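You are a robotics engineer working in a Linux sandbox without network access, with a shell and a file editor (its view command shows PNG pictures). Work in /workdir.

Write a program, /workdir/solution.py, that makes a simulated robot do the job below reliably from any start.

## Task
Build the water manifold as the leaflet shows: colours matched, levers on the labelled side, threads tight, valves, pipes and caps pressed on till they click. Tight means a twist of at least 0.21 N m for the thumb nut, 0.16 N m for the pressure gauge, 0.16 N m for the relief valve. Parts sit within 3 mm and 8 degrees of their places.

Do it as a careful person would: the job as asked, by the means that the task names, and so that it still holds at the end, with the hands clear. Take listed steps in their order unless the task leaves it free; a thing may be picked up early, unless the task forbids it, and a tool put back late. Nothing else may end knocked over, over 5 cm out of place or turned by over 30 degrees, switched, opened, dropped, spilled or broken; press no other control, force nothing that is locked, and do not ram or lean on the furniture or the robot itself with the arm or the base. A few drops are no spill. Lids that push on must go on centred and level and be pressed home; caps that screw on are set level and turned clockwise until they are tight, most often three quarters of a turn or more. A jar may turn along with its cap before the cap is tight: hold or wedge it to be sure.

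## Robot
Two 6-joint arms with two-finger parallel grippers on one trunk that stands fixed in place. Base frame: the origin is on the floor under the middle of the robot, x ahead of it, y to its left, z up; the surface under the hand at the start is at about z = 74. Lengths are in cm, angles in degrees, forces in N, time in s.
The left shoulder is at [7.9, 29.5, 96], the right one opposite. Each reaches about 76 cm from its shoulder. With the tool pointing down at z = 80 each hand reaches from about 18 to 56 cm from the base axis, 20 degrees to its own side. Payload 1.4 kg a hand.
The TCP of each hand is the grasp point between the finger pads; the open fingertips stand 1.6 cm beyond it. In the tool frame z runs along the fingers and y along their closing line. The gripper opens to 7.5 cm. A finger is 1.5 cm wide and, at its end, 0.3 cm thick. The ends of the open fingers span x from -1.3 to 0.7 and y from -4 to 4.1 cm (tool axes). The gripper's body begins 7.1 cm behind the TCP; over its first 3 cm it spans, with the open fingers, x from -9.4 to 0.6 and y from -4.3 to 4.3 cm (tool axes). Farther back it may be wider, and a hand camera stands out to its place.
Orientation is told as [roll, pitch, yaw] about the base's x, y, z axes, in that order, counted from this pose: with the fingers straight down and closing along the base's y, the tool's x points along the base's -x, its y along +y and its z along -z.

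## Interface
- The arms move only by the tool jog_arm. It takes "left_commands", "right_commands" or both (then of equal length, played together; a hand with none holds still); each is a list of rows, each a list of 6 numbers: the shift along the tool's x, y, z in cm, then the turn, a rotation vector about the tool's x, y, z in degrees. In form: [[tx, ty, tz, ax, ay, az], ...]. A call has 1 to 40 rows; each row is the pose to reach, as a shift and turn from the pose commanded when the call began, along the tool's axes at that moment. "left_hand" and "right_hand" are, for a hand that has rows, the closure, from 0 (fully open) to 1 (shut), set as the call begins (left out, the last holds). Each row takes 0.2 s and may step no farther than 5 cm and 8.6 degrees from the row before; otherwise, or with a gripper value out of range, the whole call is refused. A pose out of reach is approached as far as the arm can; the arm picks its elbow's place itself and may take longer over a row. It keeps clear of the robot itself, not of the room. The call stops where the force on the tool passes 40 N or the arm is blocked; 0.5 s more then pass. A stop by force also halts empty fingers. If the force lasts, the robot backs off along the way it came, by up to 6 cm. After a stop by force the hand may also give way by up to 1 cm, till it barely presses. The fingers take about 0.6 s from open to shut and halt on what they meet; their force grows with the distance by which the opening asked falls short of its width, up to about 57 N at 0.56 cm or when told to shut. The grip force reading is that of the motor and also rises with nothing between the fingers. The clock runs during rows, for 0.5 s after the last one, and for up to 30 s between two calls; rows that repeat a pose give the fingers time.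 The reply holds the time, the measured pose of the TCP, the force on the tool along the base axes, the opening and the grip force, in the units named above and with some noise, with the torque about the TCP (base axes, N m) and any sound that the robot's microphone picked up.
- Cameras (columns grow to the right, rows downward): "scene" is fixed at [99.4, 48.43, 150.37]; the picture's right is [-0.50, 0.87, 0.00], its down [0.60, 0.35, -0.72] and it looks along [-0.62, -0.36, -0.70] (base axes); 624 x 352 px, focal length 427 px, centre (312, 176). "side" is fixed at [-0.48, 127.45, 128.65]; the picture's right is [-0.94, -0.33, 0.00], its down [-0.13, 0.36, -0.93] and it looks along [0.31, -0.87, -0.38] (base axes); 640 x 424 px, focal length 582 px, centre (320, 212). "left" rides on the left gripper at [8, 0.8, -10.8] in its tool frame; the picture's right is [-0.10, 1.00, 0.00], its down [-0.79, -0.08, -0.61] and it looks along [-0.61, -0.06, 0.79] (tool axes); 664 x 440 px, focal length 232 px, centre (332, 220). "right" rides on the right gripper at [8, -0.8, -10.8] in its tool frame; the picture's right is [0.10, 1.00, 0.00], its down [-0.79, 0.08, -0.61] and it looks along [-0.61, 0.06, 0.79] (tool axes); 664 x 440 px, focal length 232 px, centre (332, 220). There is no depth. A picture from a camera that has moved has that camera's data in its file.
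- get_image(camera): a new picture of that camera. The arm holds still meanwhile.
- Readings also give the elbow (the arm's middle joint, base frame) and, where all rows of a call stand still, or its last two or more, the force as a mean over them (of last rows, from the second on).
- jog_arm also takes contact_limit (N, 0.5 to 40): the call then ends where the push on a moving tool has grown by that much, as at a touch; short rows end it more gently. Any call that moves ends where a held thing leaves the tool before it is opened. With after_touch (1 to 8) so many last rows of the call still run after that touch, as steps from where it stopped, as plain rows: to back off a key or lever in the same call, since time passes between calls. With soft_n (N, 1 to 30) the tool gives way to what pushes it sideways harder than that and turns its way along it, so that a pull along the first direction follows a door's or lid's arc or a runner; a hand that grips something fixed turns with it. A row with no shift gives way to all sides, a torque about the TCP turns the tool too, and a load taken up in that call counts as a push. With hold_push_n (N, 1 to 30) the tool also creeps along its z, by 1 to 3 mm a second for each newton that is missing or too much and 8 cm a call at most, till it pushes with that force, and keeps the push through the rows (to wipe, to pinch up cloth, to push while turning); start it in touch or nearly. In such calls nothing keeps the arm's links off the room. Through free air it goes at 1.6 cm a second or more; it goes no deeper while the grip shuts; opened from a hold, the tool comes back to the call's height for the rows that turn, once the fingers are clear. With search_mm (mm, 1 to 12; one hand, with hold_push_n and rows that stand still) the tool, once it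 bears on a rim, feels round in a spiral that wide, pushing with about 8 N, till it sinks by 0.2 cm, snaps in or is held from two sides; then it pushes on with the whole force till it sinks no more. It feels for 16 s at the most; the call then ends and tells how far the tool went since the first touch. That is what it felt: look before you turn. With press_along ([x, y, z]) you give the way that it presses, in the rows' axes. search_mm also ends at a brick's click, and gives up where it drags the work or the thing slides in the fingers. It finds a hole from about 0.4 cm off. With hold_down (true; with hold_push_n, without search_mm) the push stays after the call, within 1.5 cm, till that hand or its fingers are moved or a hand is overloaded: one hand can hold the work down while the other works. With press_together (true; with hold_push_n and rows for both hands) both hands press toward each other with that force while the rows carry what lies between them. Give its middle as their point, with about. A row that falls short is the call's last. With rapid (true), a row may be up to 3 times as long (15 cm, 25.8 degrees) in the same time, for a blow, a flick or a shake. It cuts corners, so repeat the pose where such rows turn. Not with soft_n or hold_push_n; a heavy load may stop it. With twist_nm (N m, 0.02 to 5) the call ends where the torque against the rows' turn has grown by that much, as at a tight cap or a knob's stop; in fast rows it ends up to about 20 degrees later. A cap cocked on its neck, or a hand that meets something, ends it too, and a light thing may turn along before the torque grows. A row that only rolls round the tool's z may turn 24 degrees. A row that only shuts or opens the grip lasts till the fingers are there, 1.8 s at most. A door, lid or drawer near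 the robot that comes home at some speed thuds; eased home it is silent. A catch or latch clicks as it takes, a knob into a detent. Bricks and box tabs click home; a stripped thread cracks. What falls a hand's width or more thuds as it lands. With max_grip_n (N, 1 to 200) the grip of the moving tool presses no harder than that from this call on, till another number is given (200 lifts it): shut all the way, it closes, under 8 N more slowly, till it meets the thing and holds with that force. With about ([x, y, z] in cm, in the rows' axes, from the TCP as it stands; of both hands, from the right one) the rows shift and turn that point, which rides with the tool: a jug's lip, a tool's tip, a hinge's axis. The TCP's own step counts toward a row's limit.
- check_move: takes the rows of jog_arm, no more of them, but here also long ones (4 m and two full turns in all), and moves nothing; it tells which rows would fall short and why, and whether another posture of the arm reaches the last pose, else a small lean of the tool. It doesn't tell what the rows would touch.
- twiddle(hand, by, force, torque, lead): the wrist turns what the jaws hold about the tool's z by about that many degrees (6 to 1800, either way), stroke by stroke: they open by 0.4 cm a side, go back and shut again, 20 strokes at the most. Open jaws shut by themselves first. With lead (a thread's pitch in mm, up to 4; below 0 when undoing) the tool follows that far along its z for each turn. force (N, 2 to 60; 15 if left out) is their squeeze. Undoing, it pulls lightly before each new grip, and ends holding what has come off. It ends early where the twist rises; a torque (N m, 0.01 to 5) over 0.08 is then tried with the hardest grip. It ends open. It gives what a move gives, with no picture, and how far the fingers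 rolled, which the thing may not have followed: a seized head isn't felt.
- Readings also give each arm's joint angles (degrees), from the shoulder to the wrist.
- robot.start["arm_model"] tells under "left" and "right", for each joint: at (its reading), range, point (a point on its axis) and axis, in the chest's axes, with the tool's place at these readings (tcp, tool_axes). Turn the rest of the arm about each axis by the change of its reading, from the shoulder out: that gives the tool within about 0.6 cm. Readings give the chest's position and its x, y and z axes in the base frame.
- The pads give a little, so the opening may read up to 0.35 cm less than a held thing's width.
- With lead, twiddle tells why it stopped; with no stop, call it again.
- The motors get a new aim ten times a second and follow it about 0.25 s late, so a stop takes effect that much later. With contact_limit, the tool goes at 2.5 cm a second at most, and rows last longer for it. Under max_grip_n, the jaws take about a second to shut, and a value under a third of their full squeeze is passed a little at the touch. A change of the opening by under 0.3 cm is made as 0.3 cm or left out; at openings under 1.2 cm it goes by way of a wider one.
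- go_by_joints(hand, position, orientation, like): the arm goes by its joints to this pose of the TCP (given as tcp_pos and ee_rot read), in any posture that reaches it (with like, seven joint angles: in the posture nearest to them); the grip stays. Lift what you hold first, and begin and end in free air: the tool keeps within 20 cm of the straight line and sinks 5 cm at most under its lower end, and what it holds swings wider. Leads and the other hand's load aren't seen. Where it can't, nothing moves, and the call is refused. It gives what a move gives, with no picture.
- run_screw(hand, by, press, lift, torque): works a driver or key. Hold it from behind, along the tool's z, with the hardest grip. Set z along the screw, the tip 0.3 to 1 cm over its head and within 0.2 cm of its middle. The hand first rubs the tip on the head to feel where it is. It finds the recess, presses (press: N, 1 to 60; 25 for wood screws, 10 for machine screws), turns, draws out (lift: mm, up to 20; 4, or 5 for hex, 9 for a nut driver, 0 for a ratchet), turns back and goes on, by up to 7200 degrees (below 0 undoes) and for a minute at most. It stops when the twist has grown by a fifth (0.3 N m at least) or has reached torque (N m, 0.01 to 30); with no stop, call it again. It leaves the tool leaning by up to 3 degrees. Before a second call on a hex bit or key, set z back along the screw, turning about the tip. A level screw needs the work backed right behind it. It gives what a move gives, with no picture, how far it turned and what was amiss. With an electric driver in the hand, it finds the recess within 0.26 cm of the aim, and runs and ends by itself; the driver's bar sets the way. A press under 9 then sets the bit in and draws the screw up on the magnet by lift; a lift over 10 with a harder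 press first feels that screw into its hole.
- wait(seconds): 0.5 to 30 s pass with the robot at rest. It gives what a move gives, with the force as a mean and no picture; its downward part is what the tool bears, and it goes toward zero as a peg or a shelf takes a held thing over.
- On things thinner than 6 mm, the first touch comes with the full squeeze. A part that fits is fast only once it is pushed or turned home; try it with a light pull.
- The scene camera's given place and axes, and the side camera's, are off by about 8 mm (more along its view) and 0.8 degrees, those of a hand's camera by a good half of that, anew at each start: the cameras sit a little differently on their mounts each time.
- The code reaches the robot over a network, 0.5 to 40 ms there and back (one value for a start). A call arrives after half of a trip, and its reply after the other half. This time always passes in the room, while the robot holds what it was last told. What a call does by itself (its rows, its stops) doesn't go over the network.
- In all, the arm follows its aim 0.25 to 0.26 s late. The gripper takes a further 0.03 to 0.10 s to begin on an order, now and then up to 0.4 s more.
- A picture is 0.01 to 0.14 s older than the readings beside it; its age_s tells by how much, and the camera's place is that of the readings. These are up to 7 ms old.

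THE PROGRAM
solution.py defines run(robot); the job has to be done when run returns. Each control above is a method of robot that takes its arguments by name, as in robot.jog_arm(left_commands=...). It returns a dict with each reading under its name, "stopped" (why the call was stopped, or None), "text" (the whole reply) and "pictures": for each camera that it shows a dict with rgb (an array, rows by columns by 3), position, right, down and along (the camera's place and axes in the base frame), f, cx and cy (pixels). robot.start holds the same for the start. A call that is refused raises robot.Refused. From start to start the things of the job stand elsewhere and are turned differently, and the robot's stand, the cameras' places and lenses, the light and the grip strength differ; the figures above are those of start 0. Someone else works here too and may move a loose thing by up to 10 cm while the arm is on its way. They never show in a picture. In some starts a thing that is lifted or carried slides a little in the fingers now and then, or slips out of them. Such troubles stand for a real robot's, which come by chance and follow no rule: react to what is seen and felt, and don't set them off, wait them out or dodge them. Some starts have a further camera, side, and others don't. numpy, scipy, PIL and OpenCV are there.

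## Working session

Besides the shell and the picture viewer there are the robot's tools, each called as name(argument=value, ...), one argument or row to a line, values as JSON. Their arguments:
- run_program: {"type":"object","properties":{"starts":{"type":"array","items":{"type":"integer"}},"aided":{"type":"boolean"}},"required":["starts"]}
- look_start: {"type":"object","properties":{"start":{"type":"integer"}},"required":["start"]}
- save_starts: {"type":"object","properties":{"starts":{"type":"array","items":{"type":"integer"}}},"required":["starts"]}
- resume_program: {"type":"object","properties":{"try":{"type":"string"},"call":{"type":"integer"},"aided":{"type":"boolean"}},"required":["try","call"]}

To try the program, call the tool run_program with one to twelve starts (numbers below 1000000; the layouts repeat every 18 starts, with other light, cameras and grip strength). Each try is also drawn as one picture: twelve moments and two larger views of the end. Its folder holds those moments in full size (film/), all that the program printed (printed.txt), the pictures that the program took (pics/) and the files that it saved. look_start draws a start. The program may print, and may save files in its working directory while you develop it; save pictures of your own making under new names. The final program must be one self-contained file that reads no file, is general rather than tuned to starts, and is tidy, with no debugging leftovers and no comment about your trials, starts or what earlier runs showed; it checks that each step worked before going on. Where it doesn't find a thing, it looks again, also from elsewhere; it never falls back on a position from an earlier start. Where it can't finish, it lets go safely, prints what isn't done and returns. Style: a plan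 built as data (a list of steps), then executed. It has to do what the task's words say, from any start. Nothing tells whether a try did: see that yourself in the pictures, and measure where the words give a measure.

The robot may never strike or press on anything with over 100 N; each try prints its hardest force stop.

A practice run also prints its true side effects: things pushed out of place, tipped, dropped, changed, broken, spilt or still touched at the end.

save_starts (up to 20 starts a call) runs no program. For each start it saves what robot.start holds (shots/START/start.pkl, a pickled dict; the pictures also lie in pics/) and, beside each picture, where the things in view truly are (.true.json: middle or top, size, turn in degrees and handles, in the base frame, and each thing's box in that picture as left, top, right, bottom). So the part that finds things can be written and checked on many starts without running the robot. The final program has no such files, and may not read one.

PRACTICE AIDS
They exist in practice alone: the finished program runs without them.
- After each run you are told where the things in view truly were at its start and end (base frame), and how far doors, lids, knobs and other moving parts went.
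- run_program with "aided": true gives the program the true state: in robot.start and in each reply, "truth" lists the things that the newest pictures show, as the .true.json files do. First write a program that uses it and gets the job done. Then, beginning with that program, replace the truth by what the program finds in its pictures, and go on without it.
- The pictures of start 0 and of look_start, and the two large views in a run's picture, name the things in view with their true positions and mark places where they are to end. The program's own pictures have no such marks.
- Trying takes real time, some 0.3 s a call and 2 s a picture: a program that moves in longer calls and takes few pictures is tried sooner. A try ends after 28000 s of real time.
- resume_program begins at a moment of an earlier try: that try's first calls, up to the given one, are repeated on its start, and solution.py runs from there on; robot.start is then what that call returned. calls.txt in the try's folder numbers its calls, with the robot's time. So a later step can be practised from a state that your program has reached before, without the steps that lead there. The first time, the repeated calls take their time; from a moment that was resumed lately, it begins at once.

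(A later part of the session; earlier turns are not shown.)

```bash
cd /workdir; cat src/80_skills.py src/85_joints.py
```

```text
# ---------------------------------------------------------------- picking up and putting down

PINCH = np.array([PAD_MIDDLE, 0, FINGERTIP - 0.7])


class Gone(Trouble):
    """A part is not where it was thought to be."""


def standoff(arm, tool, width, least):
    """The lowest pose above this one, and at least so far above it, that is well clear of everything."""
    obstacles = arm.scene.obstacles(arm.held)
    poses = shifted(tool, Z * (least + np.arange(-2.1, 9, 0.7)[:, None]))
    joints = arm.solve(poses)
    gaps = [arm.gap_at(each, obstacles, width) if arm.chain.margin(each) > 2 * DEG else -9 for each in joints]
    return poses[np.argmax(np.minimum(gaps, CLEAR) - 0.5 * (poses[:, 2, 3] < tool[2, 3] + least - 0.1)
                           * (tool[2, 3] + least + 3 - poses[:, 2, 3]))]


def opening_for(arm, span, tool, part):
    """An opening that leaves about as much room beside a part as beside its neighbours."""
    margins, obstacles = np.array([0.25, 0.4, 0.6, 0.9, 1.3]), arm.scene.obstacles(part)
    widths = np.minimum(span + 2 * margins, OPEN)
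    gaps = [room(arm, tool, width, obstacles, 4.0) for width in widths]
    return widths[np.argmax(np.minimum(gaps, margins) + 0.1 * margins)]


def headroom(part, tool):
    """How far the tool must rise from a grasp for its fingertips to be over the part."""
    return apply(part.frame, part.kind.skin)[:, 2].max() + 0.6 - apply(tool, Z * FINGERTIP)[2]


def reach_down(arm, part, grasp):
    """Looks at a part closely and puts the open fingers round it."""
    scene, name = arm.scene, part.kind.name
    above = headroom(part, part.frame @ grasp.frame)
    arm.travel(standoff(arm, part.frame @ grasp.frame, OPEN, above + 2.0), OPEN)
    shots = [arm.look()]
    seen = track(shots, scene, part)
    if seen is None:
        shots = [arm.look_at(part.centre, 20)]
        seen = track(shots, scene, part)
        arm.travel(standoff(arm, part.frame @ grasp.frame, OPEN, above + 2.0))
    debug(shots[-1], [part.body], part.centre, 'hover')
    if seen is False:
        raise Gone(f"the {name} is not where it was")
    if not part.mounted and second_thought(shots[-1], scene, part):
        raise Trouble(f"the {name} looks different from near")
    for other in scene.parts:
        if other is not part and not other.mounted and size(other.centre - part.centre) < 12:
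            track(shots, scene, other, 1.0)
    width = opening_for(arm, grasp.span, part.frame @ grasp.frame, part)
    arm.check(arm.line(shifted(part.frame @ grasp.frame, above * Z), width=width))
    arm.settle(shifted(part.frame @ grasp.frame, above * Z), 0.12, 0.3)
    shots.append(arm.look())
    if not (track(shots, scene, part, 0.5) or seen and track(shots[1:], scene, part) is not False):
        raise Gone(f"the {name} is not where it was")
    tool = part.frame @ grasp.frame
    arm.check(arm.shift(tool[:3, 3] - arm.tool[:3, 3], 0.7))
    arm.settle(tool, 0.08, 0.08, 8)
    log('  down', tw(arm.tool, tool), 'open', round(width, 2), force(arm))
    if size(twist_between(arm.tool, tool)[3:]) > 0.4:
        raise Trouble(f"the fingers do not get down to the {name}")


def take_hold(arm, part, grasp):
    """Shuts the fingers on the part that is between them."""
    tool = part.frame @ grasp.frame
    arm.play([arm.command] * 3, 0.0)
    log('  shut', arm.width, grasp.width, tw(arm.tool, tool))
    if abs(arm.width - grasp.width) > 0.5:
        raise Trouble(f"the fingers did not shut on the {part.kind.name} as they should")
    slip = twist_between(pose(PINCH), inverse(arm.tool) @ tool @ pose(PINCH)) * [0, 1, 0, 1, 0, 1]
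    arm.held, arm.held_width = part, arm.width
    arm.hold = nudged(pose(PINCH), slip) @ pose(-PINCH) @ inverse(grasp.frame)


def sight_held(arm, shot):
    """Corrects the pose of the held part in the hand, in case it has slid."""
    view, kind = copy.copy(shot), arm.held.kind
    view.camera = arm.lens

    def fit_from(hold, slide):
        spread = np.diag([0.8 * DEG, 10 * slide * DEG, 0.8 * DEG, slide, 0.04, slide]) ** 2
        spread[:3, :3] += np.outer(hold[:3, 2], hold[:3, 2]) * ((6 if kind in VALVES.values() else 1) * DEG) ** 2
        return refine([view], kind.solids, hold, carried(spread, PINCH, hold[:3, 3]), (), (6, 4, 2.5, 1.5))

    shifts = lattice(0.2, 7)[:, [0, 2, 1]]
    holds = swing(about(Y, np.arange(-40, 41, 5) * DEG), PINCH) @ arm.hold
    scores = np.array([likeness(view, kind, hold, view.open, shifts)[0] for hold in holds])
    scores -= 0.1 * dot(shifts, shifts) + 0.1 * abs(np.linspace(-1, 1, len(holds)))[:, None]
    best, shift = np.unravel_index(scores.argmax(), scores.shape)
    slid = turn_lever(view, kind, shifted(holds[best], shifts[shift]), view.open)
    fit, other = fit_from(arm.hold, 0.1), fit_from(slid, 0.25)
    log('  held', fit.hits, round(fit.share, 2), tw(arm.hold, fit.frame), '| other', other.hits, tw(arm.hold, other.frame), arm.width)
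    if other.hits > 1.15 * fit.hits + 3:
        fit = other
    debug(view, [(kind.solids, fit.frame)], apply(fit.frame, kind.middle), 'held') if fit is other or fit.share < .5 else 0
    if fit.share > 0.25:
        arm.hold = fit.frame


def lift(arm):
    """Raises the held part clear of what it stood on, and out from under the robot's beam."""
    under = BEAM_FRONT + 1.5 - apply(inverse(arm.scene.trunk) @ arm.load, arm.held.kind.skin)[:, 0].min()
    arm.check(arm.shift(2.5 * Z + max(under, 0) * X, 0.6))
    arm.check(arm.line(standoff(arm, arm.tool, arm.width, 2.1), 1.0))
    sight_held(arm, arm.look())


class Descent:
    """Lets a held part down to its seat under a light push, told by how far the command leads the soft arm."""

    def __init__(self, arm, seat, rise):
        self.arm, self.seat, self.rise, self.free = arm, seat, rise, arm.lead + 0.5
        self.sag = np.nan_to_num(arm.chain.backward(arm.command) - arm.joints)

    @property
    def height(self):
        return self.arm.load[2, 3] - self.seat[2, 3]

    @property
    def push(self):
        return self.arm.lead - self.free

    def approach(self):
        """Goes down till the part touches or enters its mate."""
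        for _ in range(10):
            before = self.height
            self.step(np.zeros(3), -0.3)
            if self.height > self.rise + 0.1 and self.height < before - 0.1:
                self.free = self.arm.lead
                self.sag = np.nan_to_num(self.arm.chain.backward(self.arm.command) - self.arm.joints)
            if self.push > 0.5 or self.height < self.rise - 0.1:
                break

    def step(self, offset, up, hop=0.0):
        arm = self.arm
        miss = twist_between(arm.load, shifted(self.seat, offset))
        aim = shifted(arm.command, [*np.clip(0.8 * miss[3:5], -0.25, 0.25), up])
        arm.check(arm.play([shifted(aim, hop * Z), aim] if hop else [aim]))
        log('    step', offset[:2], tw(self.seat, arm.load), 'push', round(self.push, 2), force(arm), truth(arm))

    def feel_in(self, entry, push=0.7):
        """Sets the part down at place after place along a spiral till it sinks in. Gives whether it did."""
        angles = np.sqrt(4 * math.pi * np.r_[0, 0, 0, np.arange(50)])
        for angle in angles:
            if self.height < self.rise - entry:
                return True
            offset = 0.085 * angle / (2 * math.pi) * np.array([math.cos(angle), math.sin(angle), 0])
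            self.step(offset, max(self.push - push, -0.4), 0.6 * (angle > 0))
        return False

    def sink(self, push):
        """Lets the part down as far as it goes, without pressing it sideways."""
        for _ in range(14):
            arm, before = self.arm, self.height
            aside = (arm.told - arm.command)[:2, 3]
            arm.check(arm.shift([*0.5 * aside, self.push - min(max(before, 0) + 0.6, push)], 0.5))
            log('    sink', tw(self.seat, arm.load), 'push', round(self.push, 2), force(arm), truth(arm))
            if before - self.height < 0.06 and size(aside) < 0.3:
                break


def let_go(arm):
    """Takes the push off, opens the fingers and lifts them clear."""
    part, width = arm.held, arm.width
    arm.play([arm.told] * 2)
    part.frame, arm.held = arm.load, None
    span = max(width, 0 if part.kind is BAR else 2 * abs(apply(arm.hold, part.kind.skin)[:, 1]).max())
    arm.play([arm.command] * 2, opening_for(arm, span, arm.tool, part))
    arm.check(arm.shift(Z * (headroom(part, arm.tool) + 1.0), 0.8))


def set_down(arm, place):
    """Puts the held part down on the table."""
    part = arm.held
    arm.travel(standoff(arm, place @ inverse(arm.hold), arm.width, 2.1))
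    sight_held(arm, arm.look())
    arm.check(arm.line(shifted(place, 0.9 * Z) @ inverse(arm.hold)))
    arm.settle(shifted(place, 0.9 * Z) @ inverse(arm.hold), 0.2, 0.25, 8)
    descent = Descent(arm, place, 0.0)
    descent.approach()
    descent.sink(0.5)
    let_go(arm)
    part.frame = shifted(place, (part.frame - place)[:3, 3] * [1, 1, 0])


# ---------------------------------------------------------------- the mounting plate and what is on it

def sight_mount(arm, shot, skip=None):
    """Fits the plate, with all that is mounted on it, to a picture."""
    scene = arm.scene
    solids = PLATE + STUDS + [Solid(apply(inverse(scene.plate) @ part.frame, solid.corners), solid.colour)
                              for part in scene.parts if part.mounted and part not in (skip, arm.held)
                              for solid in part.kind.solids]
    spread = carried(9 * arm.calibration.uncertainty(shot.told[0], shot.camera), shot.origin, scene.plate[:3, 3])
    others = [(arm.held.kind.solids, shot.camera @ inverse(arm.lens) @ arm.hold)] if arm.held else []
    others += [skip.body] if skip else []
    return refine([shot], solids, scene.plate, spread + spreads(0.1, 0.1, 0.1, 0.1), others, (8, 5, 3, 2, 1.5), 4.0)


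def find_plate(arm):
    """Looks for the plate afresh, as it may have been moved."""
    scene = arm.scene
    for along in ((0.4, 0, -1), (0.3, -0.5, -1), (0.3, 0.5, -1)):
        shot = arm.look_at(scene.plate[:3, 3], 30, unit(np.array(along)))
        for guess in (scene.plate, search_plate(shot)):
            if guess is not None:
                others = [(part.kind.solids, guess @ inverse(scene.plate) @ part.frame)
                          for part in scene.parts if part.mounted]
                fit = refine([shot], PLATE, guess, spreads(0.3, 3, 0.7, 0.15), others, (8, 5, 3, 2, 1.5), 4.0)
                log('  plate', fit.hits, round(fit.share, 2), tw(scene.plate, fit.frame))
                if fit.hits > 30 and fit.share > 0.55:
                    scene.move_plate(pose([*fit.frame[:2, 3], TABLE], about(Z, heading(fit.frame))))
                    return
    raise Trouble("the mounting plate is not to be seen")


def present(arm, place, rise):
    """Brings the held part right over its mate. The place is told in the plate's axes. Gives the seat's pose."""
    scene = arm.scene
    for fresh in (False, True):
        if fresh:
            find_plate(arm)
        arm.travel(standoff(arm, shifted(scene.plate @ place, Z * rise) @ inverse(arm.hold), arm.width, 2.1))
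        for close in (False, True):
            shot = arm.look()
            sight_held(arm, shot)
            fit = sight_mount(arm, shot)
            seat = fit.frame @ place
            log('  mount', fit.hits, fit.total, tw(scene.plate @ place, seat))
            debug(shot, [(PLATE + STUDS, fit.frame), (arm.held.kind.solids, arm.load)] + [(p.kind.solids, fit.frame @ inverse(arm.scene.plate) @ p.frame) for p in arm.scene.parts if p.mounted], shifted(seat, Z * rise)[:3, 3], 'mount') if close else 0
            if not fresh and (fit.share < 0.4 < fit.total / 100 or size((seat - scene.plate @ place)[:2, 3]) > 0.6):
                break
            tool = shifted(seat, Z * (rise + 0.9)) @ inverse(arm.hold)
            if not close:
                arm.check(arm.line(tool, 1.0))
            arm.settle(tool, 0.06 if close else 0.15, 0.25)
        else:
            return seat


def inspect(arm, part, place):
    """Measures a part that was just let go on its mate. Gives its twist from its place, or None if it is not there."""
    scene, kind = arm.scene, part.kind
    for again in (False, True):
        shot = arm.look_at(part.centre, 16, unit(np.array([0.7, 0, -1]))) if again else arm.look()
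        mount = sight_mount(arm, shot, part)
        shot.camera = scene.plate @ inverse(mount.frame) @ shot.camera
        seat = scene.plate @ place
        spread = spreads(0.3, 0.3, 0.1, 0.3) if kind is BAR else spreads(2, 6 if kind.keyed else 0.01, 0.06, 0.3)
        mask = clear_view(shot, scene, part)
        fits = [refine([shot], kind.solids, turn_lever(shot, kind, shifted(seat, up * Z), mask), spread,
                       scene.bodies(part), (4, 2.5, 1.5)) for up in (0, 0.5, 1.0)]
        fit = max(fits, key=lambda each: each.hits - 3 * (each is not fits[0]))
        log('  inspect', [each.hits for each in fits], fit.total, tw(seat, fit.frame), 'mount', mount.hits, mount.total, truth(arm, kind))
        debug(shot, [(kind.solids, fit.frame)], part.centre, 'inspect')
        if fit.hits > 12 and fit.share > 0.4:
            part.frame = fit.frame
            return twist_between(seat, fit.frame)
    return None


def read_labels(arm, bar):
    """The colours of the labels under the bar's ports."""
    patch = np.c_[tuple(combinations([-1.3], np.linspace(-1, 1, 7), [1.5, 1.7, 1.9]))]
    odds = np.zeros((len(PORTS), len(LABELLED)))
    for aside in (0, 0.4, -0.4):
        shot = arm.look_at(bar.centre, 19, unit(bar.frame[:3, :3] @ [1, aside, -0.9]))
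        shot.camera = arm.scene.plate @ inverse(sight_mount(arm, shot).frame) @ shot.camera
        for k, port in enumerate(PORTS):
            points = apply(bar.frame, patch + Y * port)
            odds[k] += [np.mean(shot.odds_at(colour, shot.project(points)) * shot.shows(points))
                        for colour in LABELLED.values()]
        ports, colours = linear_sum_assignment(-odds)
        log('  labels', odds.round(1).tolist())
        if np.sort(odds[ports, colours])[1] > 0.5:
            return [list(LABELLED)[colour] for colour in colours]
    raise Trouble("the labels on the bar cannot be read")


# ---------------------------------------------------------------- making parts fast

@dataclass
class Loose:
    """A part that slides down over a stud and lies there.

    Its foot meets its mate at the rise above its seat, and it has found its way once it is lower by the entry.
    """
    rise: float
    entry: float
    spins = 0
    felt = False

    def strain(self, arm, tools, point):
        """What it costs the arm to make the part fast from each of these poses."""
        return np.zeros(tools.shape[:-2])

    def fasten(self, arm, descent, fresh):
        """Gives whether the part is fast. One that is fresh on its mate may be left for a better grasp."""
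        descent.sink(1.1)
        return descent.height < 0.4


@dataclass
class Threaded(Loose):
    """A part that is screwed down, stroke by stroke, till it takes a twist in N m. The pace is the turn of a row."""
    pitch: float
    turns: float
    twist: float
    pace: float
    spins = 3
    felt = True

    def strain(self, arm, tools, point):
        return 4.5 * np.clip((leaning(tools) - 22 * DEG) / (20 * DEG), 0, 1)

    def fasten(self, arm, descent, fresh):
        descent.sink(0.8)
        if fresh and leaning(arm.tool) > 45 * DEG:
            return False
        screw, stops = Screw(arm, self, descent.height), 0
        while screw.turned < 2 * math.pi * (self.turns + 3) and stops < 8:
            stopped_at = screw.stroke()
            screw.regrip()
            if stopped_at is not None:
                if screw.tighten():
                    return True
                stops += 1
                screw.last = max(stopped_at - 6 * DEG, screw.first + 35 * DEG)
                screw.regrip()
        return False


class Screw:
    """Turns the held part clockwise about its own upright axis, however the hand leans."""

    def __init__(self, arm, thread, height):
        self.arm, self.thread, self.height = arm, thread, max(height, 0.0)
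        self.axis = arm.load[:3, 3]
        self.home = pose(self.axis, about(Z, heading(arm.load))) @ inverse(arm.hold)
        self.turned, self.angle, self.trim, self.frictions = 0.0, 0.0, 0.0, [0.08]
        _, self.first, self.last, self.opening = max(self.strokes(margin) for margin in (0.85, 0.65, 0.5))
        log('  screw from', round(self.first / DEG), 'to', round(self.last / DEG), 'opening', round(self.opening, 2), 'height', round(self.height, 2))

    def strokes(self, margin):
        """The worth, the ends and the opening of the longest stroke with the fingers so far from the part."""
        arm, angles = self.arm, np.arange(-50, 101, 5) * DEG
        obstacles, opening = arm.scene.obstacles(arm.held), arm.width + 2 * margin
        joints = arm.solve(shifted(self.tool(angles), -self.height * Z))
        free = np.array([arm.chain.margin(each) > 2 * DEG and obstacles.gap(arm.balls_at(each, opening), 0.3) > 0.2
                         for each in joints])
        runs, middle = ndimage.label(free)[0], abs(angles - 20 * DEG).argmin()
        if not free[middle]:
            return -margin, 5 * DEG, 40 * DEG, opening
        first, last = angles[runs == runs[middle]][[0, -1]]
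        return (last - first) * margin ** 0.3, min(first, last - 35 * DEG), last, opening

    def tool(self, angle):
        sunk = min(self.thread.pitch * self.turned / (2 * math.pi), self.height)
        return shifted(swing(about(Z, -angle), self.axis) @ self.home, -sunk * Z)

    def turn_to(self, angle, pace=8 * DEG, width=None, **options):
        """Turns the hand; where the fingers are to move, it waits for them first."""
        arm = self.arm
        angles = np.linspace(self.angle, angle, int(abs(angle - self.angle) / pace) + 2)
        joints = arm.solve(shifted(self.tool(angles), self.trim * Z))
        if not np.isfinite(joints).all():
            raise Trouble(f"the {arm.side} arm cannot turn the {arm.held.kind.name}")
        poses = list(arm.chain.forward(joints)[0])
        reply = arm.play(poses[1:] if width is None else [arm.command, *poses], width, **options)
        self.angle = -twist_between(self.home, arm.tool)[2] if reply["stopped"] else angle
        if arm.emptied:
            raise Trouble(f"the fingers lost the {arm.held.kind.name}")
        return reply

    def stroke(self):
        """Shuts the fingers and turns. Gives the angle at which a twist has stopped that, if one has."""
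        start = self.angle
        reply = self.turn_to(self.last, self.thread.pace, 0.0, twist_nm=self.thread.twist + 0.09)
        self.turned += max(self.angle - start, 0)
        log('    stroke', round(self.turned / DEG), tw(self.tool(self.angle), self.arm.tool), self.arm.moment, self.arm.width, force(self.arm), reply["stopped"] and round(self.angle / DEG), truth(self.arm))
        if reply["stopped"]:
            return self.angle
        self.frictions.append(min(abs(self.arm.moment[2]), 0.2))
        return None

    def regrip(self):
        """Opens the fingers and turns them back to where the strokes begin."""
        self.turn_to(self.first, width=self.opening)
        self.trim = np.clip(self.trim + 0.6 * (self.tool(self.first) - self.arm.tool)[2, 3], -0.6, 0.6)

    def tighten(self):
        """Shuts the fingers and turns on in small steps. Gives whether it is the part itself that bears the twist."""
        twists, friction = [0.0, 0.0], np.median(self.frictions)
        self.turn_to(self.first, width=0.0)
        while self.angle < self.first + 25 * DEG and min(twists[-2:]) < self.thread.twist + 0.15:
            self.turn_to(self.angle + (1.5 if twists[-1] > 0.1 else 2.5) * DEG)
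            twists.append(self.arm.moment[2] - friction)
        self.turned += self.angle - self.first
        log('    tighten', np.array(twists[2:]), 'friction', friction, tw(self.tool(self.angle), self.arm.tool), truth(self.arm))
        return min(twists[-2:]) > self.thread.twist + 0.07


@dataclass
class Snapped(Loose):
    """A part that is pressed on till it clicks."""
    felt = True

    def strain(self, arm, tools, point):
        most = arm.chain.most_push(arm.solve(tools), apply(inverse(arm.calibration.foot), point))
        return 4.5 * np.clip((40 - most) / 20, 0, 1) ** 1.5

    def fasten(self, arm, descent, fresh):
        descent.sink(0.8)
        part, press, push = arm.held, Press(arm, descent), 3.0
        log('  most push', round(press.most))
        if fresh and press.most < 18:
            return part.clicked
        while not part.clicked and push < press.most:
            push = min(push + 2.5, press.most)
            if press.bear(push)["stopped"]:
                return part.clicked
        for push in (min(push + 2, press.most), 0.6 * push, 0.25 * push, 0):
            if press.bear(push)["stopped"]:
                break
        return part.clicked


class Press:
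    """Pushes the held part straight down. The soft joints are each set ahead by what their share of the push needs."""

    def __init__(self, arm, descent):
        self.arm, self.descent, self.trim, self.bend = arm, descent, np.zeros(3), np.zeros(6)
        self.upright = pose(arm.load[:3, 3], about(Z, heading(arm.load)))
        self.point = apply(inverse(arm.calibration.foot), arm.load[:3, 3])
        self.most = min(arm.chain.most_push(arm.joints, self.point), 42.0)

    @property
    def actual(self):
        """The part's pose, allowing for the bend that the motors do not tell."""
        return self.arm.tool_at(self.arm.joints - self.bend) @ self.arm.hold

    def bear(self, push):
        arm, actual = self.arm, self.actual
        self.upright[2, 3] = actual[2, 3]
        self.trim = 0.85 * self.trim + np.clip(0.5 * twist_between(actual, self.upright)[:3], -DEG, DEG)
        torques = push * arm.chain.levers(arm.joints, self.point)
        self.bend = 0.62 * arm.calibration.give * torques
        joints = arm.reach(nudged(self.upright, np.r_[self.trim, 0, 0, 0]) @ inverse(arm.hold))
        joints = joints + self.descent.sag + self.bend + torques / Chain.STIFFNESS
        reply = arm.play(arm.path(arm.chain.forward(joints)[0], 2.0))
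        log('    press', round(push), tw(self.descent.seat, self.actual), 'trim', self.trim / DEG, force(arm), arm.moment, reply["stopped"], heard(reply), truth(arm))
        if arm.emptied:
            raise Trouble(f"the fingers lost the {arm.held.kind.name}")
        return reply
```

```bash
cd /workdir; cat src/90_job.py
```

```text
# ---------------------------------------------------------------- the job

@dataclass(eq=False)
class Fitting:
    """One part of the leaflet: what goes on what, how far along it and how high over its foot, and how it holds.

    Where the kind is given by colour, the label at the port decides.
    """
    name: str
    kind: object
    base: str
    along: float
    height: float
    joint: Loose
    port: int = None


ENDS = [("inlet", 1), ("far", -1)]
SLEEVE_ON_STUD, BAR_ON_STUDS = Loose(rise=4.7, entry=0.6), Loose(rise=2.5, entry=0.6)
NUT_THREAD = Threaded(rise=2.08, entry=0.6, pitch=0.125, turns=6, twist=0.21, pace=8 * DEG)
STUB_THREAD = Threaded(rise=1.2, entry=0.3, pitch=0.2, turns=3, twist=0.16, pace=5 * DEG)
VALVE_FIT, PIPE_FIT, CAP_FIT = Snapped(rise=1.5, entry=0.35), Snapped(rise=1.55, entry=0.5), Snapped(rise=1.35, entry=0.35)

# The leaflet's steps in their order. The fittings within one step may be done in any order.
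PLAN = [
    [Fitting(f"spacer at the {end} end", SPACER, "plate", k * STUD_SPAN, PLATE_TOP, SLEEVE_ON_STUD) for end, k in ENDS],
    [Fitting("bar", BAR, "plate", 0, PLATE_TOP + SPACER.height, BAR_ON_STUDS)],
    [Fitting(f"thumb nut at the {end} end", NUT, "plate", k * STUD_SPAN, PLATE_TOP + SPACER.height + TAB, NUT_THREAD)
     for end, k in ENDS],
    [Fitting("pressure gauge", GAUGE, "bar", STUB_SPAN, BAR_TOP, STUB_THREAD)],
    [Fitting("relief valve", RELIEF, "bar", -STUB_SPAN, BAR_TOP, STUB_THREAD)],
    [Fitting(f"valve {k + 1}", VALVES, "bar", along, BAR_TOP, VALVE_FIT, k) for k, along in enumerate(PORTS)],
    [Fitting(f"pipe {k + 1}", PIPES, f"valve {k + 1}", 0, 3.45, PIPE_FIT, k) for k in range(len(PORTS))],
    [Fitting(f"cap {k + 1}", CAP, f"pipe {k + 1}", 0, 5.55, CAP_FIT) for k in range(len(PORTS))],
]
ROUNDS, TRIES = 2, 4
FAULTS = (Trouble, ValueError, IndexError)


class Job:
    """Carries the plan out, and keeps track of what is where."""

    def __init__(self, robot):
        self.scene = Scene()
        self.arms = [Arm(robot, side, self.scene) for side in ("left", "right")]
        self.random = np.random.default_rng(0)
        self.labels, self.tumbled, self.lost_at = None, False, None
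        self.parts, self.done, self.fast, self.shunned = {}, set(), set(), {}

    def use(self, arm):
        """Makes room for one arm."""
        for other in self.arms:
            if other is not arm:
                park(other)
        return arm

    def nearer_arm(self, point):
        return min(self.arms, key=lambda arm: size(apply(arm.calibration.foot, arm.chain.points[0]) - point))

    def prepare(self):
        """Calibrates both arms and finds the parts."""
        for arm in self.arms:
            calibrate(self.use(arm), self.scene)
        place_trunk(self.arms, self.scene)
        for _ in range(2):
            if self.scene.missing():
                self.survey(table_places(self.scene))

    def survey(self, places):
        """Looks over some places of the table: drops the parts that have gone from there and finds the missing ones."""
        scene, shots = self.scene, []
        scene.surveyed = False
        for arm in self.arms:
            own = places[arm.sign * (places[:, 1] - scene.plate[1, 3]) > -3]
            if len(own) > 0.15 * len(places):
                own = scan(self.use(arm), scene, own, self.random)
                if arm.sign not in scene.trays and (tray := search_tray(own, scene, arm.sign)) is not None:
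                    scene.trays[arm.sign] = tray
                shots += own
        if shots and not scene.leaflet_seen and (foot := search_leaflet(shots, scene)) is not None:
            scene.leaflet, scene.leaflet_seen = leaflet_at(foot, 1.2), True
        for part in scene.parts:
            views = [] if part.mounted else best_shots(shots, part.centre, 2)
            if views and size(views[0].origin - part.centre) < 36:
                if all(track([view], scene, part, 1.0) is False for view in views):
                    log('  stale', part.kind.name, part.centre)
                    scene.forget(part)
        if shots and scene.missing():
            scene.parts += find_parts(shots, scene, scene.missing(), places, self.tumbled)
        scene.surveyed = True
        log_survey(self, shots)

    def loose_part(self, kind, goal):
        """The loose part of a kind that is nearest to its goal. Looks for one if none is known."""
        scene, places = self.scene, table_places(self.scene)
        for radius in (13, np.inf, np.inf, None):
            parts = [part for part in scene.parts if part.kind is kind and not part.mounted]
            if self.lost_at is None and parts:
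                return min(parts, key=lambda part: size(part.centre - goal[:3, 3]) + 100 * (part.frame[2, 2] < -0.5))
            if radius is None:
                raise Trouble(f"no {kind.name} is to be seen")
            if self.lost_at is not None:
                places, self.lost_at = places[np.linalg.norm((places - self.lost_at)[:, :2], axis=1) < radius], None
            self.survey(places)
            self.tumbled |= kind in scene.missing()
            places = table_places(scene)

    def kind_for(self, fitting):
        if fitting.port is None:
            return fitting.kind
        if self.labels is None:
            bar = self.parts["bar"]
            self.labels = read_labels(self.use(self.nearer_arm(bar.centre)), bar)
        return fitting.kind[self.labels[fitting.port]]

    def place_for(self, fitting):
        """Where a fitting's part is to sit, upright, in the plate's axes."""
        base = np.eye(4) if fitting.base == "plate" else inverse(self.scene.plate) @ self.parts[fitting.base].frame
        mouth = apply(base, (0, fitting.along, fitting.height + fitting.joint.rise))
        return pose(mouth - Z * fitting.joint.rise, about(Z, heading(base)))

    def fetch(self, fitting, part, goal):
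        """Takes a part in a grasp that serves at its goal, setting it down and taking it anew as often as needed."""
        shunned = self.shunned.setdefault(fitting.name, [])
        for _ in range(6):
            carry = plan_carry(self.arms, self.scene, part, goal, fitting.joint, shunned)
            log_carry(fitting, part, carry)
            shunned.append(carry)
            arm = self.use(carry.arm)
            turned_anew = part.mounted and not part.kind.keyed
            part.frame = pose(part.frame[:3, 3], carry.end[:3, :3]) if turned_anew else carry.start
            try:
                reach_down(arm, part, carry.grasp)
            except Gone:
                if part.mounted:
                    find_plate(arm)
                if not part.mounted or len(shunned) > 2 and fitting.name not in self.fast:
                    self.lose(part, part.centre)
                raise
            if carry.shove:
                self.lose(part, part.centre)
                arm.check(arm.shift((carry.end - carry.start)[:3, 3], 0.5))
                raise Trouble(f"the {part.kind.name} had to be pushed into the open first")
            take_hold(arm, part, carry.grasp)
            if not part.mounted:
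                lift(arm)
            if carry.final:
                return carry
            set_down(arm, carry.end)
            shunned.pop()
        raise Trouble(f"the {part.kind.name} does not get nearer to its place")

    def fit(self, fitting):
        """Fetches a fitting's part, puts it on its mate, makes it fast and checks it."""
        scene, joint = self.scene, fitting.joint
        goal = self.place_for(fitting)
        part = self.parts.get(fitting.name) or self.loose_part(self.kind_for(fitting), scene.plate @ goal)
        carry = self.fetch(fitting, part, scene.plate @ goal)
        arm, place, fresh = carry.arm, inverse(scene.plate) @ carry.end, not part.mounted
        if fresh:
            part.clicked = False
            descent = self.enter(arm, place, joint)
            part.mounted, self.parts[fitting.name] = True, part
        else:
            arm.line(pose(arm.load[:3, 3], carry.end[:3, :3]) @ inverse(arm.hold), twist_nm=0.4)
            descent = Descent(arm, pose([*arm.load[:2, 3], carry.end[2, 3]], carry.end[:3, :3]), joint.rise)
        fast = joint.fasten(arm, descent, fresh)
        let_go(arm)
        self.judge(fitting, part, place, fast, inspect(arm, part, place))

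    def judge(self, fitting, part, place, fast, miss):
        """Counts a fitting as done if it felt fast and looks right, or if it has felt fast twice."""
        if miss is None and not (fast and fitting.joint.felt):
            self.lose(part, part.centre)
            raise Trouble(f"the {part.kind.name} is not on its place")
        looks_right = miss is None or size(miss[3:]) < 0.33 and size(miss[:2]) < 7 * DEG and abs(miss[2]) < 6 * DEG
        if not (fast and (looks_right or fitting.name in self.fast) or looks_right and not fitting.joint.felt):
            self.fast |= {fitting.name} if fast else set()
            raise Trouble(f"the {part.kind.name} is not home yet")
        seat = self.scene.plate @ place
        part.frame = seat if miss is None else nudged(seat, miss * [0, 0, 1, 1, 1, 0])
        self.done.add(fitting.name)

    def enter(self, arm, place, joint):
        """Brings the held part to its mate and feels it in."""
        for _ in range(3):
            descent = Descent(arm, present(arm, place, joint.rise), joint.rise)
            descent.approach()
            if descent.feel_in(joint.entry):
                return descent
            arm.check(arm.shift(3 * Z, 1.0))
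        raise Trouble(f"the {arm.held.kind.name} does not find its way in")

    def lose(self, part, near):
        """Notes that a part has to be looked for."""
        self.scene.forget(part)
        self.parts = {name: other for name, other in self.parts.items() if other is not part}
        self.fast &= set(self.parts)
        self.lost_at = near

    def recover(self):
        """Brings the hands back to being empty and clear, whatever has gone wrong."""
        for arm in self.arms:
            if arm.held and arm.held.mounted:
                let_go(arm)
            elif arm.emptied:
                self.lose(arm.held, arm.tool[:3, 3])
                arm.held, self.tumbled = None, True
            elif arm.held:
                arm.shift(3 * Z, 1.0)
                set_down(arm, plan_stop(self.arms, self.scene, arm))
            if arm.gap_at(arm.joints, self.scene.obstacles(), OPEN) < CLEAR or arm.width < 1:
                arm.play([arm.told] * 2, min(arm.width + 1, OPEN))
                arm.shift(5 * Z, 1.0)

    def do(self, step):
        """Does the fittings of one step; one that keeps failing is tried again after the others."""
        for _, fitting, _ in itertools.product(range(ROUNDS), step, range(TRIES)):
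            if fitting.name not in self.done:
                try:
                    log_step(self, fitting)
                    self.fit(fitting)
                except FAULTS as trouble:
                    print(f"{fitting.name}: {trouble}")
                    log_trouble(fitting, trouble)
                    self.tidy_up()
        if any(fitting.name not in self.done for fitting in step):
            raise Trouble("a step failed again and again")

    def tidy_up(self):
        for _ in range(3):
            try:
                return self.recover()
            except FAULTS as trouble:
                print(f"while clearing the hands: {trouble}")
                log_trouble(None, trouble)

    def finish(self):
        self.tidy_up()
        for arm in self.arms:
            try:
                park(arm)
            except FAULTS as trouble:
                print(trouble)


def run(robot):
    job = Job(robot)
    try:
        job.prepare()
        for step in PLAN:
            job.do(step)
    except FAULTS as trouble:
        print(f"Giving up: {trouble}")
    job.finish()
    left = [fitting.name for step in PLAN for fitting in step if fitting.name not in job.done]
    print(f"Not done: {', '.join(left)}" if left else "The manifold is built.")
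```

```bash
cd /workdir; for s in 44 45 46; do echo "=== $s"; W=150 ./lg 028_start$s 0 99999 | grep -E "TROUBLE|checkpoint ==|carry|!!|GIVING|plan failed|stale" | cut -c1-150; done
```

```text
=== 44
[180] checkpoint == spacer at the inlet end sim 265.5 rss 212
[180] carry spacer sleeve [22.65 30.47 75.47] 1.0 l w2.17 10>10
[218] checkpoint == spacer at the far end sim 307.0 rss 212
[218] carry spacer sleeve [30.34 46.89 75.2 ] 1.0 l w2.17 -35>-35
[260] checkpoint == bar sim 351.6 rss 212
[260] carry manifold bar [26.07 -0.82 76.19] 1.0 r w5.97 -5>-5
[309] checkpoint == thumb nut at the inlet end sim 404.6 rss 212
[309] carry thumb nut [24.95 35.88 75.24] 1.0 l w2.72 10>10
[525] TROUBLE thumb nut at the inlet end the thumb nut does not find its way in 
[541] checkpoint == thumb nut at the inlet end sim 624.0 rss 212
[541] carry thumb nut [28.67 8.81 74.8 ] 1.0 l w2.72 -20>-20
[617] !! left stopped in row 10 (left hand): the torque grew by the amount asked [3.4 0.6 1.8]
[629] checkpoint == thumb nut at the far end sim 831.2 rss 212
[629] carry thumb nut [24.58 49.13 74.85] 1.0 l w2.72 0>0 stop[24. 0.]u
[662] carry thumb nut [24.06 -0.41 74.8 ] 1.0 r w2.72 15>15
[816] !! right stopped in row 6 (right hand): the torque grew by the amount asked [-2.6 -0.3 1.1]
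[837] checkpoint == pressure gauge sim 1196.6 rss 212
[837] carry pressure gauge [26.14 -29.74 76.85] 1.0 r w4.55 -20>-20
[887] !! right stopped in row 20 (right hand): the torque grew by the amount asked [-3.4 -3.4 0.2]
[901] checkpoint == relief valve sim 1343.4 rss 212
[901] carry relief valve [24.72 -37.72 77.13] 1.0 r w2.75 -5>-5
[961] !! right stopped in row 14 (right hand): the torque grew by the amount asked [0.5 0.5 0.9]
[996] !! right stopped in row 16 (right hand): the torque grew by the amount asked [0.9 0.5 0.8]
[1010] checkpoint == valve 1 sim 1525.7 rss 212
[1013] carry blue lever valve [47.34 32.29 77.04] 1.0 l w3.42 -5>-5
[1070] checkpoint == valve 2 sim 1589.7 rss 212
[1070] carry red lever valve [39.42 40.69 75.84] -0.0 l w3.49 15>15 stop[24. -2.]
[1108] carry red lever valve [24.24 -0.16 75.17] 0.0 l w3.49 -45>45 stop[29. 13.]u
[1138] carry red lever valve [28.99 13.16 76.5 ] 1.0 l w2.34 -10>-10
[1191] checkpoint == valve 3 sim 1720.1 rss 212
[1191] carry white lever valve [42.8 23.55 77.31] 1.0 l w2.34 -20>-20
[1252] checkpoint == valve 4 sim 1775.1 rss 212
[1252] carry green lever valve [39.94 34.11 75.72] 0.0 l w3.49 -15>-15 stop[29. 16.]
[1269] TROUBLE valve 4 the fingers do not get down to the green lever valve 
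[1271] checkpoint == valve 4 sim 1798.9 rss 212
[1271] carry green lever valve [40. 34.1 75.8] 0.0 l w3.49 15>15 stop[29. 16.]
[1289] TROUBLE valve 4 the left hand is held up by something 
[1291] checkpoint == valve 4 sim 1819.9 rss 212
[1291] carry green lever valve [39.88 34.2 75.8 ] 0.0 l w5.0 -2>-2 stop[39. 29.]
[1328] carry green lever valve [36.84 31.07 75.57] 0.0 l w3.49 -45>45 stop[29. 9.]u
[1364] carry green lever valve [28.85 8.67 76.5 ] 1.0 r w2.34 -10>-10
[1368] TROUBLE valve 4 the green lever valve looks different from near 
[1368] checkpoint == valve 4 sim 1912.4 rss 212
[1368] carry green lever valve [28.89 8.66 76.62] 1.0 r w3.42 -10>-10
[1388] !! right stopped in row 12 (right hand): the held thing left the tool heard: thud [-0.1 -0.1 -0.2]
[1388] TROUBLE valve 4 the green lever valve slipped out of the right hand 
[1390] checkpoint == valve 4 sim 1937.2 rss 212
[1414] carry green lever valve [30.23 -0.81 75.35] 0.0 l w5.0 -12>-12 stop[39. 29.]
[1418] TROUBLE valve 4 the green lever valve is not where it was 
[1418] checkpoint == valve 4 sim 1987.6 rss 212
[1441] carry green lever valve [30.89 -0.92 75.29] -0.0 r w5.0 0>0 stop[29. -2.]
[1470] TROUBLE valve 4 the right hand is held up by something 
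[1483] TROUBLE None the right hand is held up by something 
[1507] checkpoint == valve 4 sim 2077.7 rss 212
[1507] carry green lever valve [27.91 -8.98 75.17] 0.0 l w3.49 -45>45 stop[37. 31.]u
[1511] TROUBLE valve 4 the green lever valve is not where it was 
[1511] checkpoint == valve 4 sim 2093.3 rss 212
[1534] carry green lever valve [27.71 -8.37 75.29] -0.0 r w3.49 -40>50 stop[28. -9.]u
[1537] TROUBLE valve 4 the green lever valve is not where it was 
[1537] GIVING UP a step failed again and again
=== 45
[120] checkpoint == spacer at the inlet end sim 174.7 rss 207
[120] carry spacer sleeve [21.87 21.14 75.56] 1.0 l w2.17 5>5
[156] checkpoint == spacer at the far end sim 224.0 rss 207
[156] carry spacer sleeve [19.8 30.54 75.47] 1.0 l w2.17 20>20 stop[26. 3.]u
[160] TROUBLE spacer at the far end the left arm was stopped: a row fell short 
[162] checkpoint == spacer at the far end sim 233.8 rss 207
[162] carry spacer sleeve [19.85 30.45 75.56] 1.0 l w2.17 20>20 stop[26. 3.]u
[166] TROUBLE spacer at the far end the left arm was stopped: a row fell short 
[168] checkpoint == spacer at the far end sim 244.0 rss 207
[168] carry spacer sleeve [19.88 30.41 75.6 ] 1.0 l w2.17 25>25 stop[26. 3.]u
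[200] carry spacer sleeve [25.28 3.52 75.1 ] 1.0 r w2.17 -5>-5
[242] checkpoint == bar sim 323.5 rss 207
[242] carry manifold bar [20.31 -5.67 76.16] 1.0 r w5.97 0>0
[288] checkpoint == thumb nut at the inlet end sim 369.7 rss 207
[288] carry thumb nut [27.65 28.01 75.15] 1.0 l w2.72 -20>-20
[421] !! left stopped in row 7 (left hand): the torque grew by the amount asked [1.7 -0.6 1.5]
[433] checkpoint == thumb nut at the far end sim 640.6 rss 207
[433] carry thumb nut [27.65 34.85 75.2 ] 1.0 l w2.72 5>5 stop[24. 4.]u
[467] carry thumb nut [24.33 3.22 74.8 ] 1.0 r w2.72 10>10
[475] TROUBLE thumb nut at the far end the thumb nut is not where it was 
[477] checkpoint == thumb nut at the far end sim 694.7 rss 207
[507] carry thumb nut [24.47 3.22 74.82] 1.0 r w2.72 -15>-15
[619] !! right stopped in row 7 (right hand): the torque grew by the amount asked [-0.9 1. 0. ]
[630] checkpoint == pressure gauge sim 988.1 rss 207
[630] carry pressure gauge [22.97 -30.69 76.74] 1.0 r w4.55 -15>-15
[686] !! right stopped in row 18 (right hand): the torque grew by the amount asked [-0.6 0.5 0.7]
[701] checkpoint == relief valve sim 1145.0 rss 207
[701] plan failed: start [0 0] goal [63 226] stops 114 checked 114
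[701] carry relief valve [16.62 -31.82 75.6 ] 0.11 r w5.58 31>31 SHOVE stop[17. -31.]
[705] TROUBLE relief valve the right arm was stopped: a row fell short 
[707] checkpoint == relief valve sim 1156.9 rss 207
[707] carry relief valve [16.48 -31.9 75.77] 0.11 r w5.58 31>16 stop[20. -11.]
[711] TROUBLE relief valve the right arm was stopped: a row fell short 
[713] checkpoint == relief valve sim 1166.1 rss 207
[713] carry relief valve [16.53 -31.83 75.8 ] 0.11 r w5.58 31>16 stop[20. -11.]
[717] TROUBLE relief valve the right arm was stopped: a row fell short 
[719] checkpoint == relief valve sim 1175.2 rss 207
[719] carry relief valve [16.5 -31.82 75.9 ] 0.11 r w5.58 31>16 stop[20. -11.]
[723] TROUBLE relief valve the right arm was stopped: a row fell short 
[725] checkpoint == relief valve sim 1184.5 rss 207
[725] carry relief valve [16.47 -31.86 75.91] 0.11 r w5.58 31>16 stop[20. -11.]
[729] TROUBLE relief valve the right arm was stopped: a row fell short 
[731] checkpoint == relief valve sim 1193.7 rss 207
[731] carry relief valve [16.47 -31.87 75.88] 0.11 r w5.58 31>16 stop[20. -11.]
[735] TROUBLE relief valve the right arm was stopped: a row fell short 
[737] checkpoint == relief valve sim 1202.9 rss 207
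[737] carry relief valve [16.5 -31.85 75.9 ] 0.11 r w5.58 31>16 stop[20. -11.]
[741] TROUBLE relief valve the right arm was stopped: a row fell short 
[743] checkpoint == relief valve sim 1212.0 rss 207
[743] carry relief valve [16.49 -31.85 75.87] 0.11 r w5.58 31>16 stop[20. -11.]
[747] TROUBLE relief valve the right arm was stopped: a row fell short 
[749] GIVING UP a step failed again and again
=== 46
[120] checkpoint == spacer at the inlet end sim 181.1 rss 223
[120] carry spacer sleeve [26.31 28.41 75.57] 1.0 l w2.17 0>0
[160] checkpoint == spacer at the far end sim 232.7 rss 223
[160] carry spacer sleeve [22.5 36.69 75.4 ] 1.0 l w2.17 -35>-35
[164] TROUBLE spacer at the far end the left arm was stopped: a row fell short 
[166] checkpoint == spacer at the far end sim 243.0 rss 223
[166] carry spacer sleeve [22.46 36.8 75.46] 1.0 l w2.17 -40>-40
[170] TROUBLE spacer at the far end the left arm was stopped: a row fell short 
[172] checkpoint == spacer at the far end sim 248.9 rss 223
[172] carry spacer sleeve [22.46 36.72 75.5 ] 1.0 l w2.17 -35>-35
[176] TROUBLE spacer at the far end the left arm was stopped: a row fell short 
[178] checkpoint == spacer at the far end sim 254.8 rss 223
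[178] carry spacer sleeve [22.45 36.79 75.48] 1.0 l w2.17 0>0 stop[27. 3.]u
[182] TROUBLE spacer at the far end the left arm was stopped: a row fell short 
[184] checkpoint == spacer at the far end sim 264.7 rss 223
[184] carry spacer sleeve [22.4 36.87 75.39] 1.0 l w2.17 0>0 stop[27. 3.]u
[188] TROUBLE spacer at the far end the left arm was stopped: a row fell short 
[190] checkpoint == spacer at the far end sim 278.8 rss 223
[190] carry spacer sleeve [22.26 36.76 75.45] 1.0 l w2.17 15>15 stop[27. 3.]u
[215] carry spacer sleeve [26.67 2.64 75.1 ] 1.0 r w2.17 -5>-5
[252] checkpoint == bar sim 349.8 rss 223
[252] carry manifold bar [21.28 -6.62 76.1 ] 1.0 r w5.97 0>0
[297] checkpoint == thumb nut at the inlet end sim 391.9 rss 223
[297] carry thumb nut [32.5 43.36 74.64] 1.0 l w2.72 -20>-20
[388] !! left stopped in row 6 (left hand): the torque grew by the amount asked [1. -0.1 0.9]
[410] checkpoint == thumb nut at the far end sim 630.2 rss 223
[410] carry thumb nut [21.18 42.8 74.77] 1.0 l w2.72 10>10 stop[24. 3.]u
[436] carry thumb nut [23.73 2.77 74.8 ] 1.0 r w2.72 10>10
[444] TROUBLE thumb nut at the far end the thumb nut is not where it was 
[446] checkpoint == thumb nut at the far end sim 680.9 rss 223
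[470] carry thumb nut [23.77 2.9 74.79] 1.0 r w2.72 -15>-15
[609] !! right stopped in row 6 (right hand): the torque grew by the amount asked [-0.1 -0.4 -0.2]
[628] !! right stopped in row 4 (right hand): the torque grew by the amount asked [-2.6 -0.2 -0.5]
[638] checkpoint == pressure gauge sim 1035.6 rss 223
[638] carry pressure gauge [18.74 -36.72 76.87] 1.0 r w4.55 0>0
[725] !! right stopped in row 8 (right hand): the torque grew by the amount asked [1.5 2.4 1. ]
[738] TROUBLE pressure gauge the pressure gauge is not home yet 
[738] checkpoint == pressure gauge sim 1223.0 rss 223
[738] carry pressure gauge [34.76 4.7 82.46] 1.0 l w4.55 -3>-5
[756] !! left stopped in row 18 (left hand): the held thing left the tool [-0.2 -0.7 -0.7]
[756] TROUBLE pressure gauge the fingers lost the pressure gauge 
[759] checkpoint == pressure gauge sim 1253.3 rss 223
[759] carry pressure gauge [35.43 1.34 82.5 ] 0.99 l w4.55 -7>0
[765] TROUBLE pressure gauge the pressure gauge is not where it was 
[765] checkpoint == pressure gauge sim 1260.0 rss 223
[765] carry pressure gauge [35.51 1.05 82.51] 1.0 l w4.55 -5>-5
[771] TROUBLE pressure gauge the pressure gauge is not where it was 
[771] checkpoint == pressure gauge sim 1265.4 rss 223
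[771] carry pressure gauge [35.54 1.15 82.51] 1.0 r w4.55 -15>-15
[778] TROUBLE pressure gauge the pressure gauge is not where it was 
[778] checkpoint == pressure gauge sim 1281.0 rss 223
[778] carry pressure gauge [35.6 1.18 82.51] 1.0 l w4.55 0>0
[785] TROUBLE pressure gauge the pressure gauge is not where it was 
[785] checkpoint == pressure gauge sim 1295.0 rss 223
[785] carry pressure gauge [35.49 1.08 82.51] 1.0 l w4.55 0>0
[791] TROUBLE pressure gauge the pressure gauge is not where it was 
[791] checkpoint == pressure gauge sim 1301.6 rss 223
[791] carry pressure gauge [35.5 1.15 82.51] 1.0 r w4.55 -15>-15
[798] TROUBLE pressure gauge the pressure gauge is not where it was 
[798] GIVING UP a step failed again and again
```

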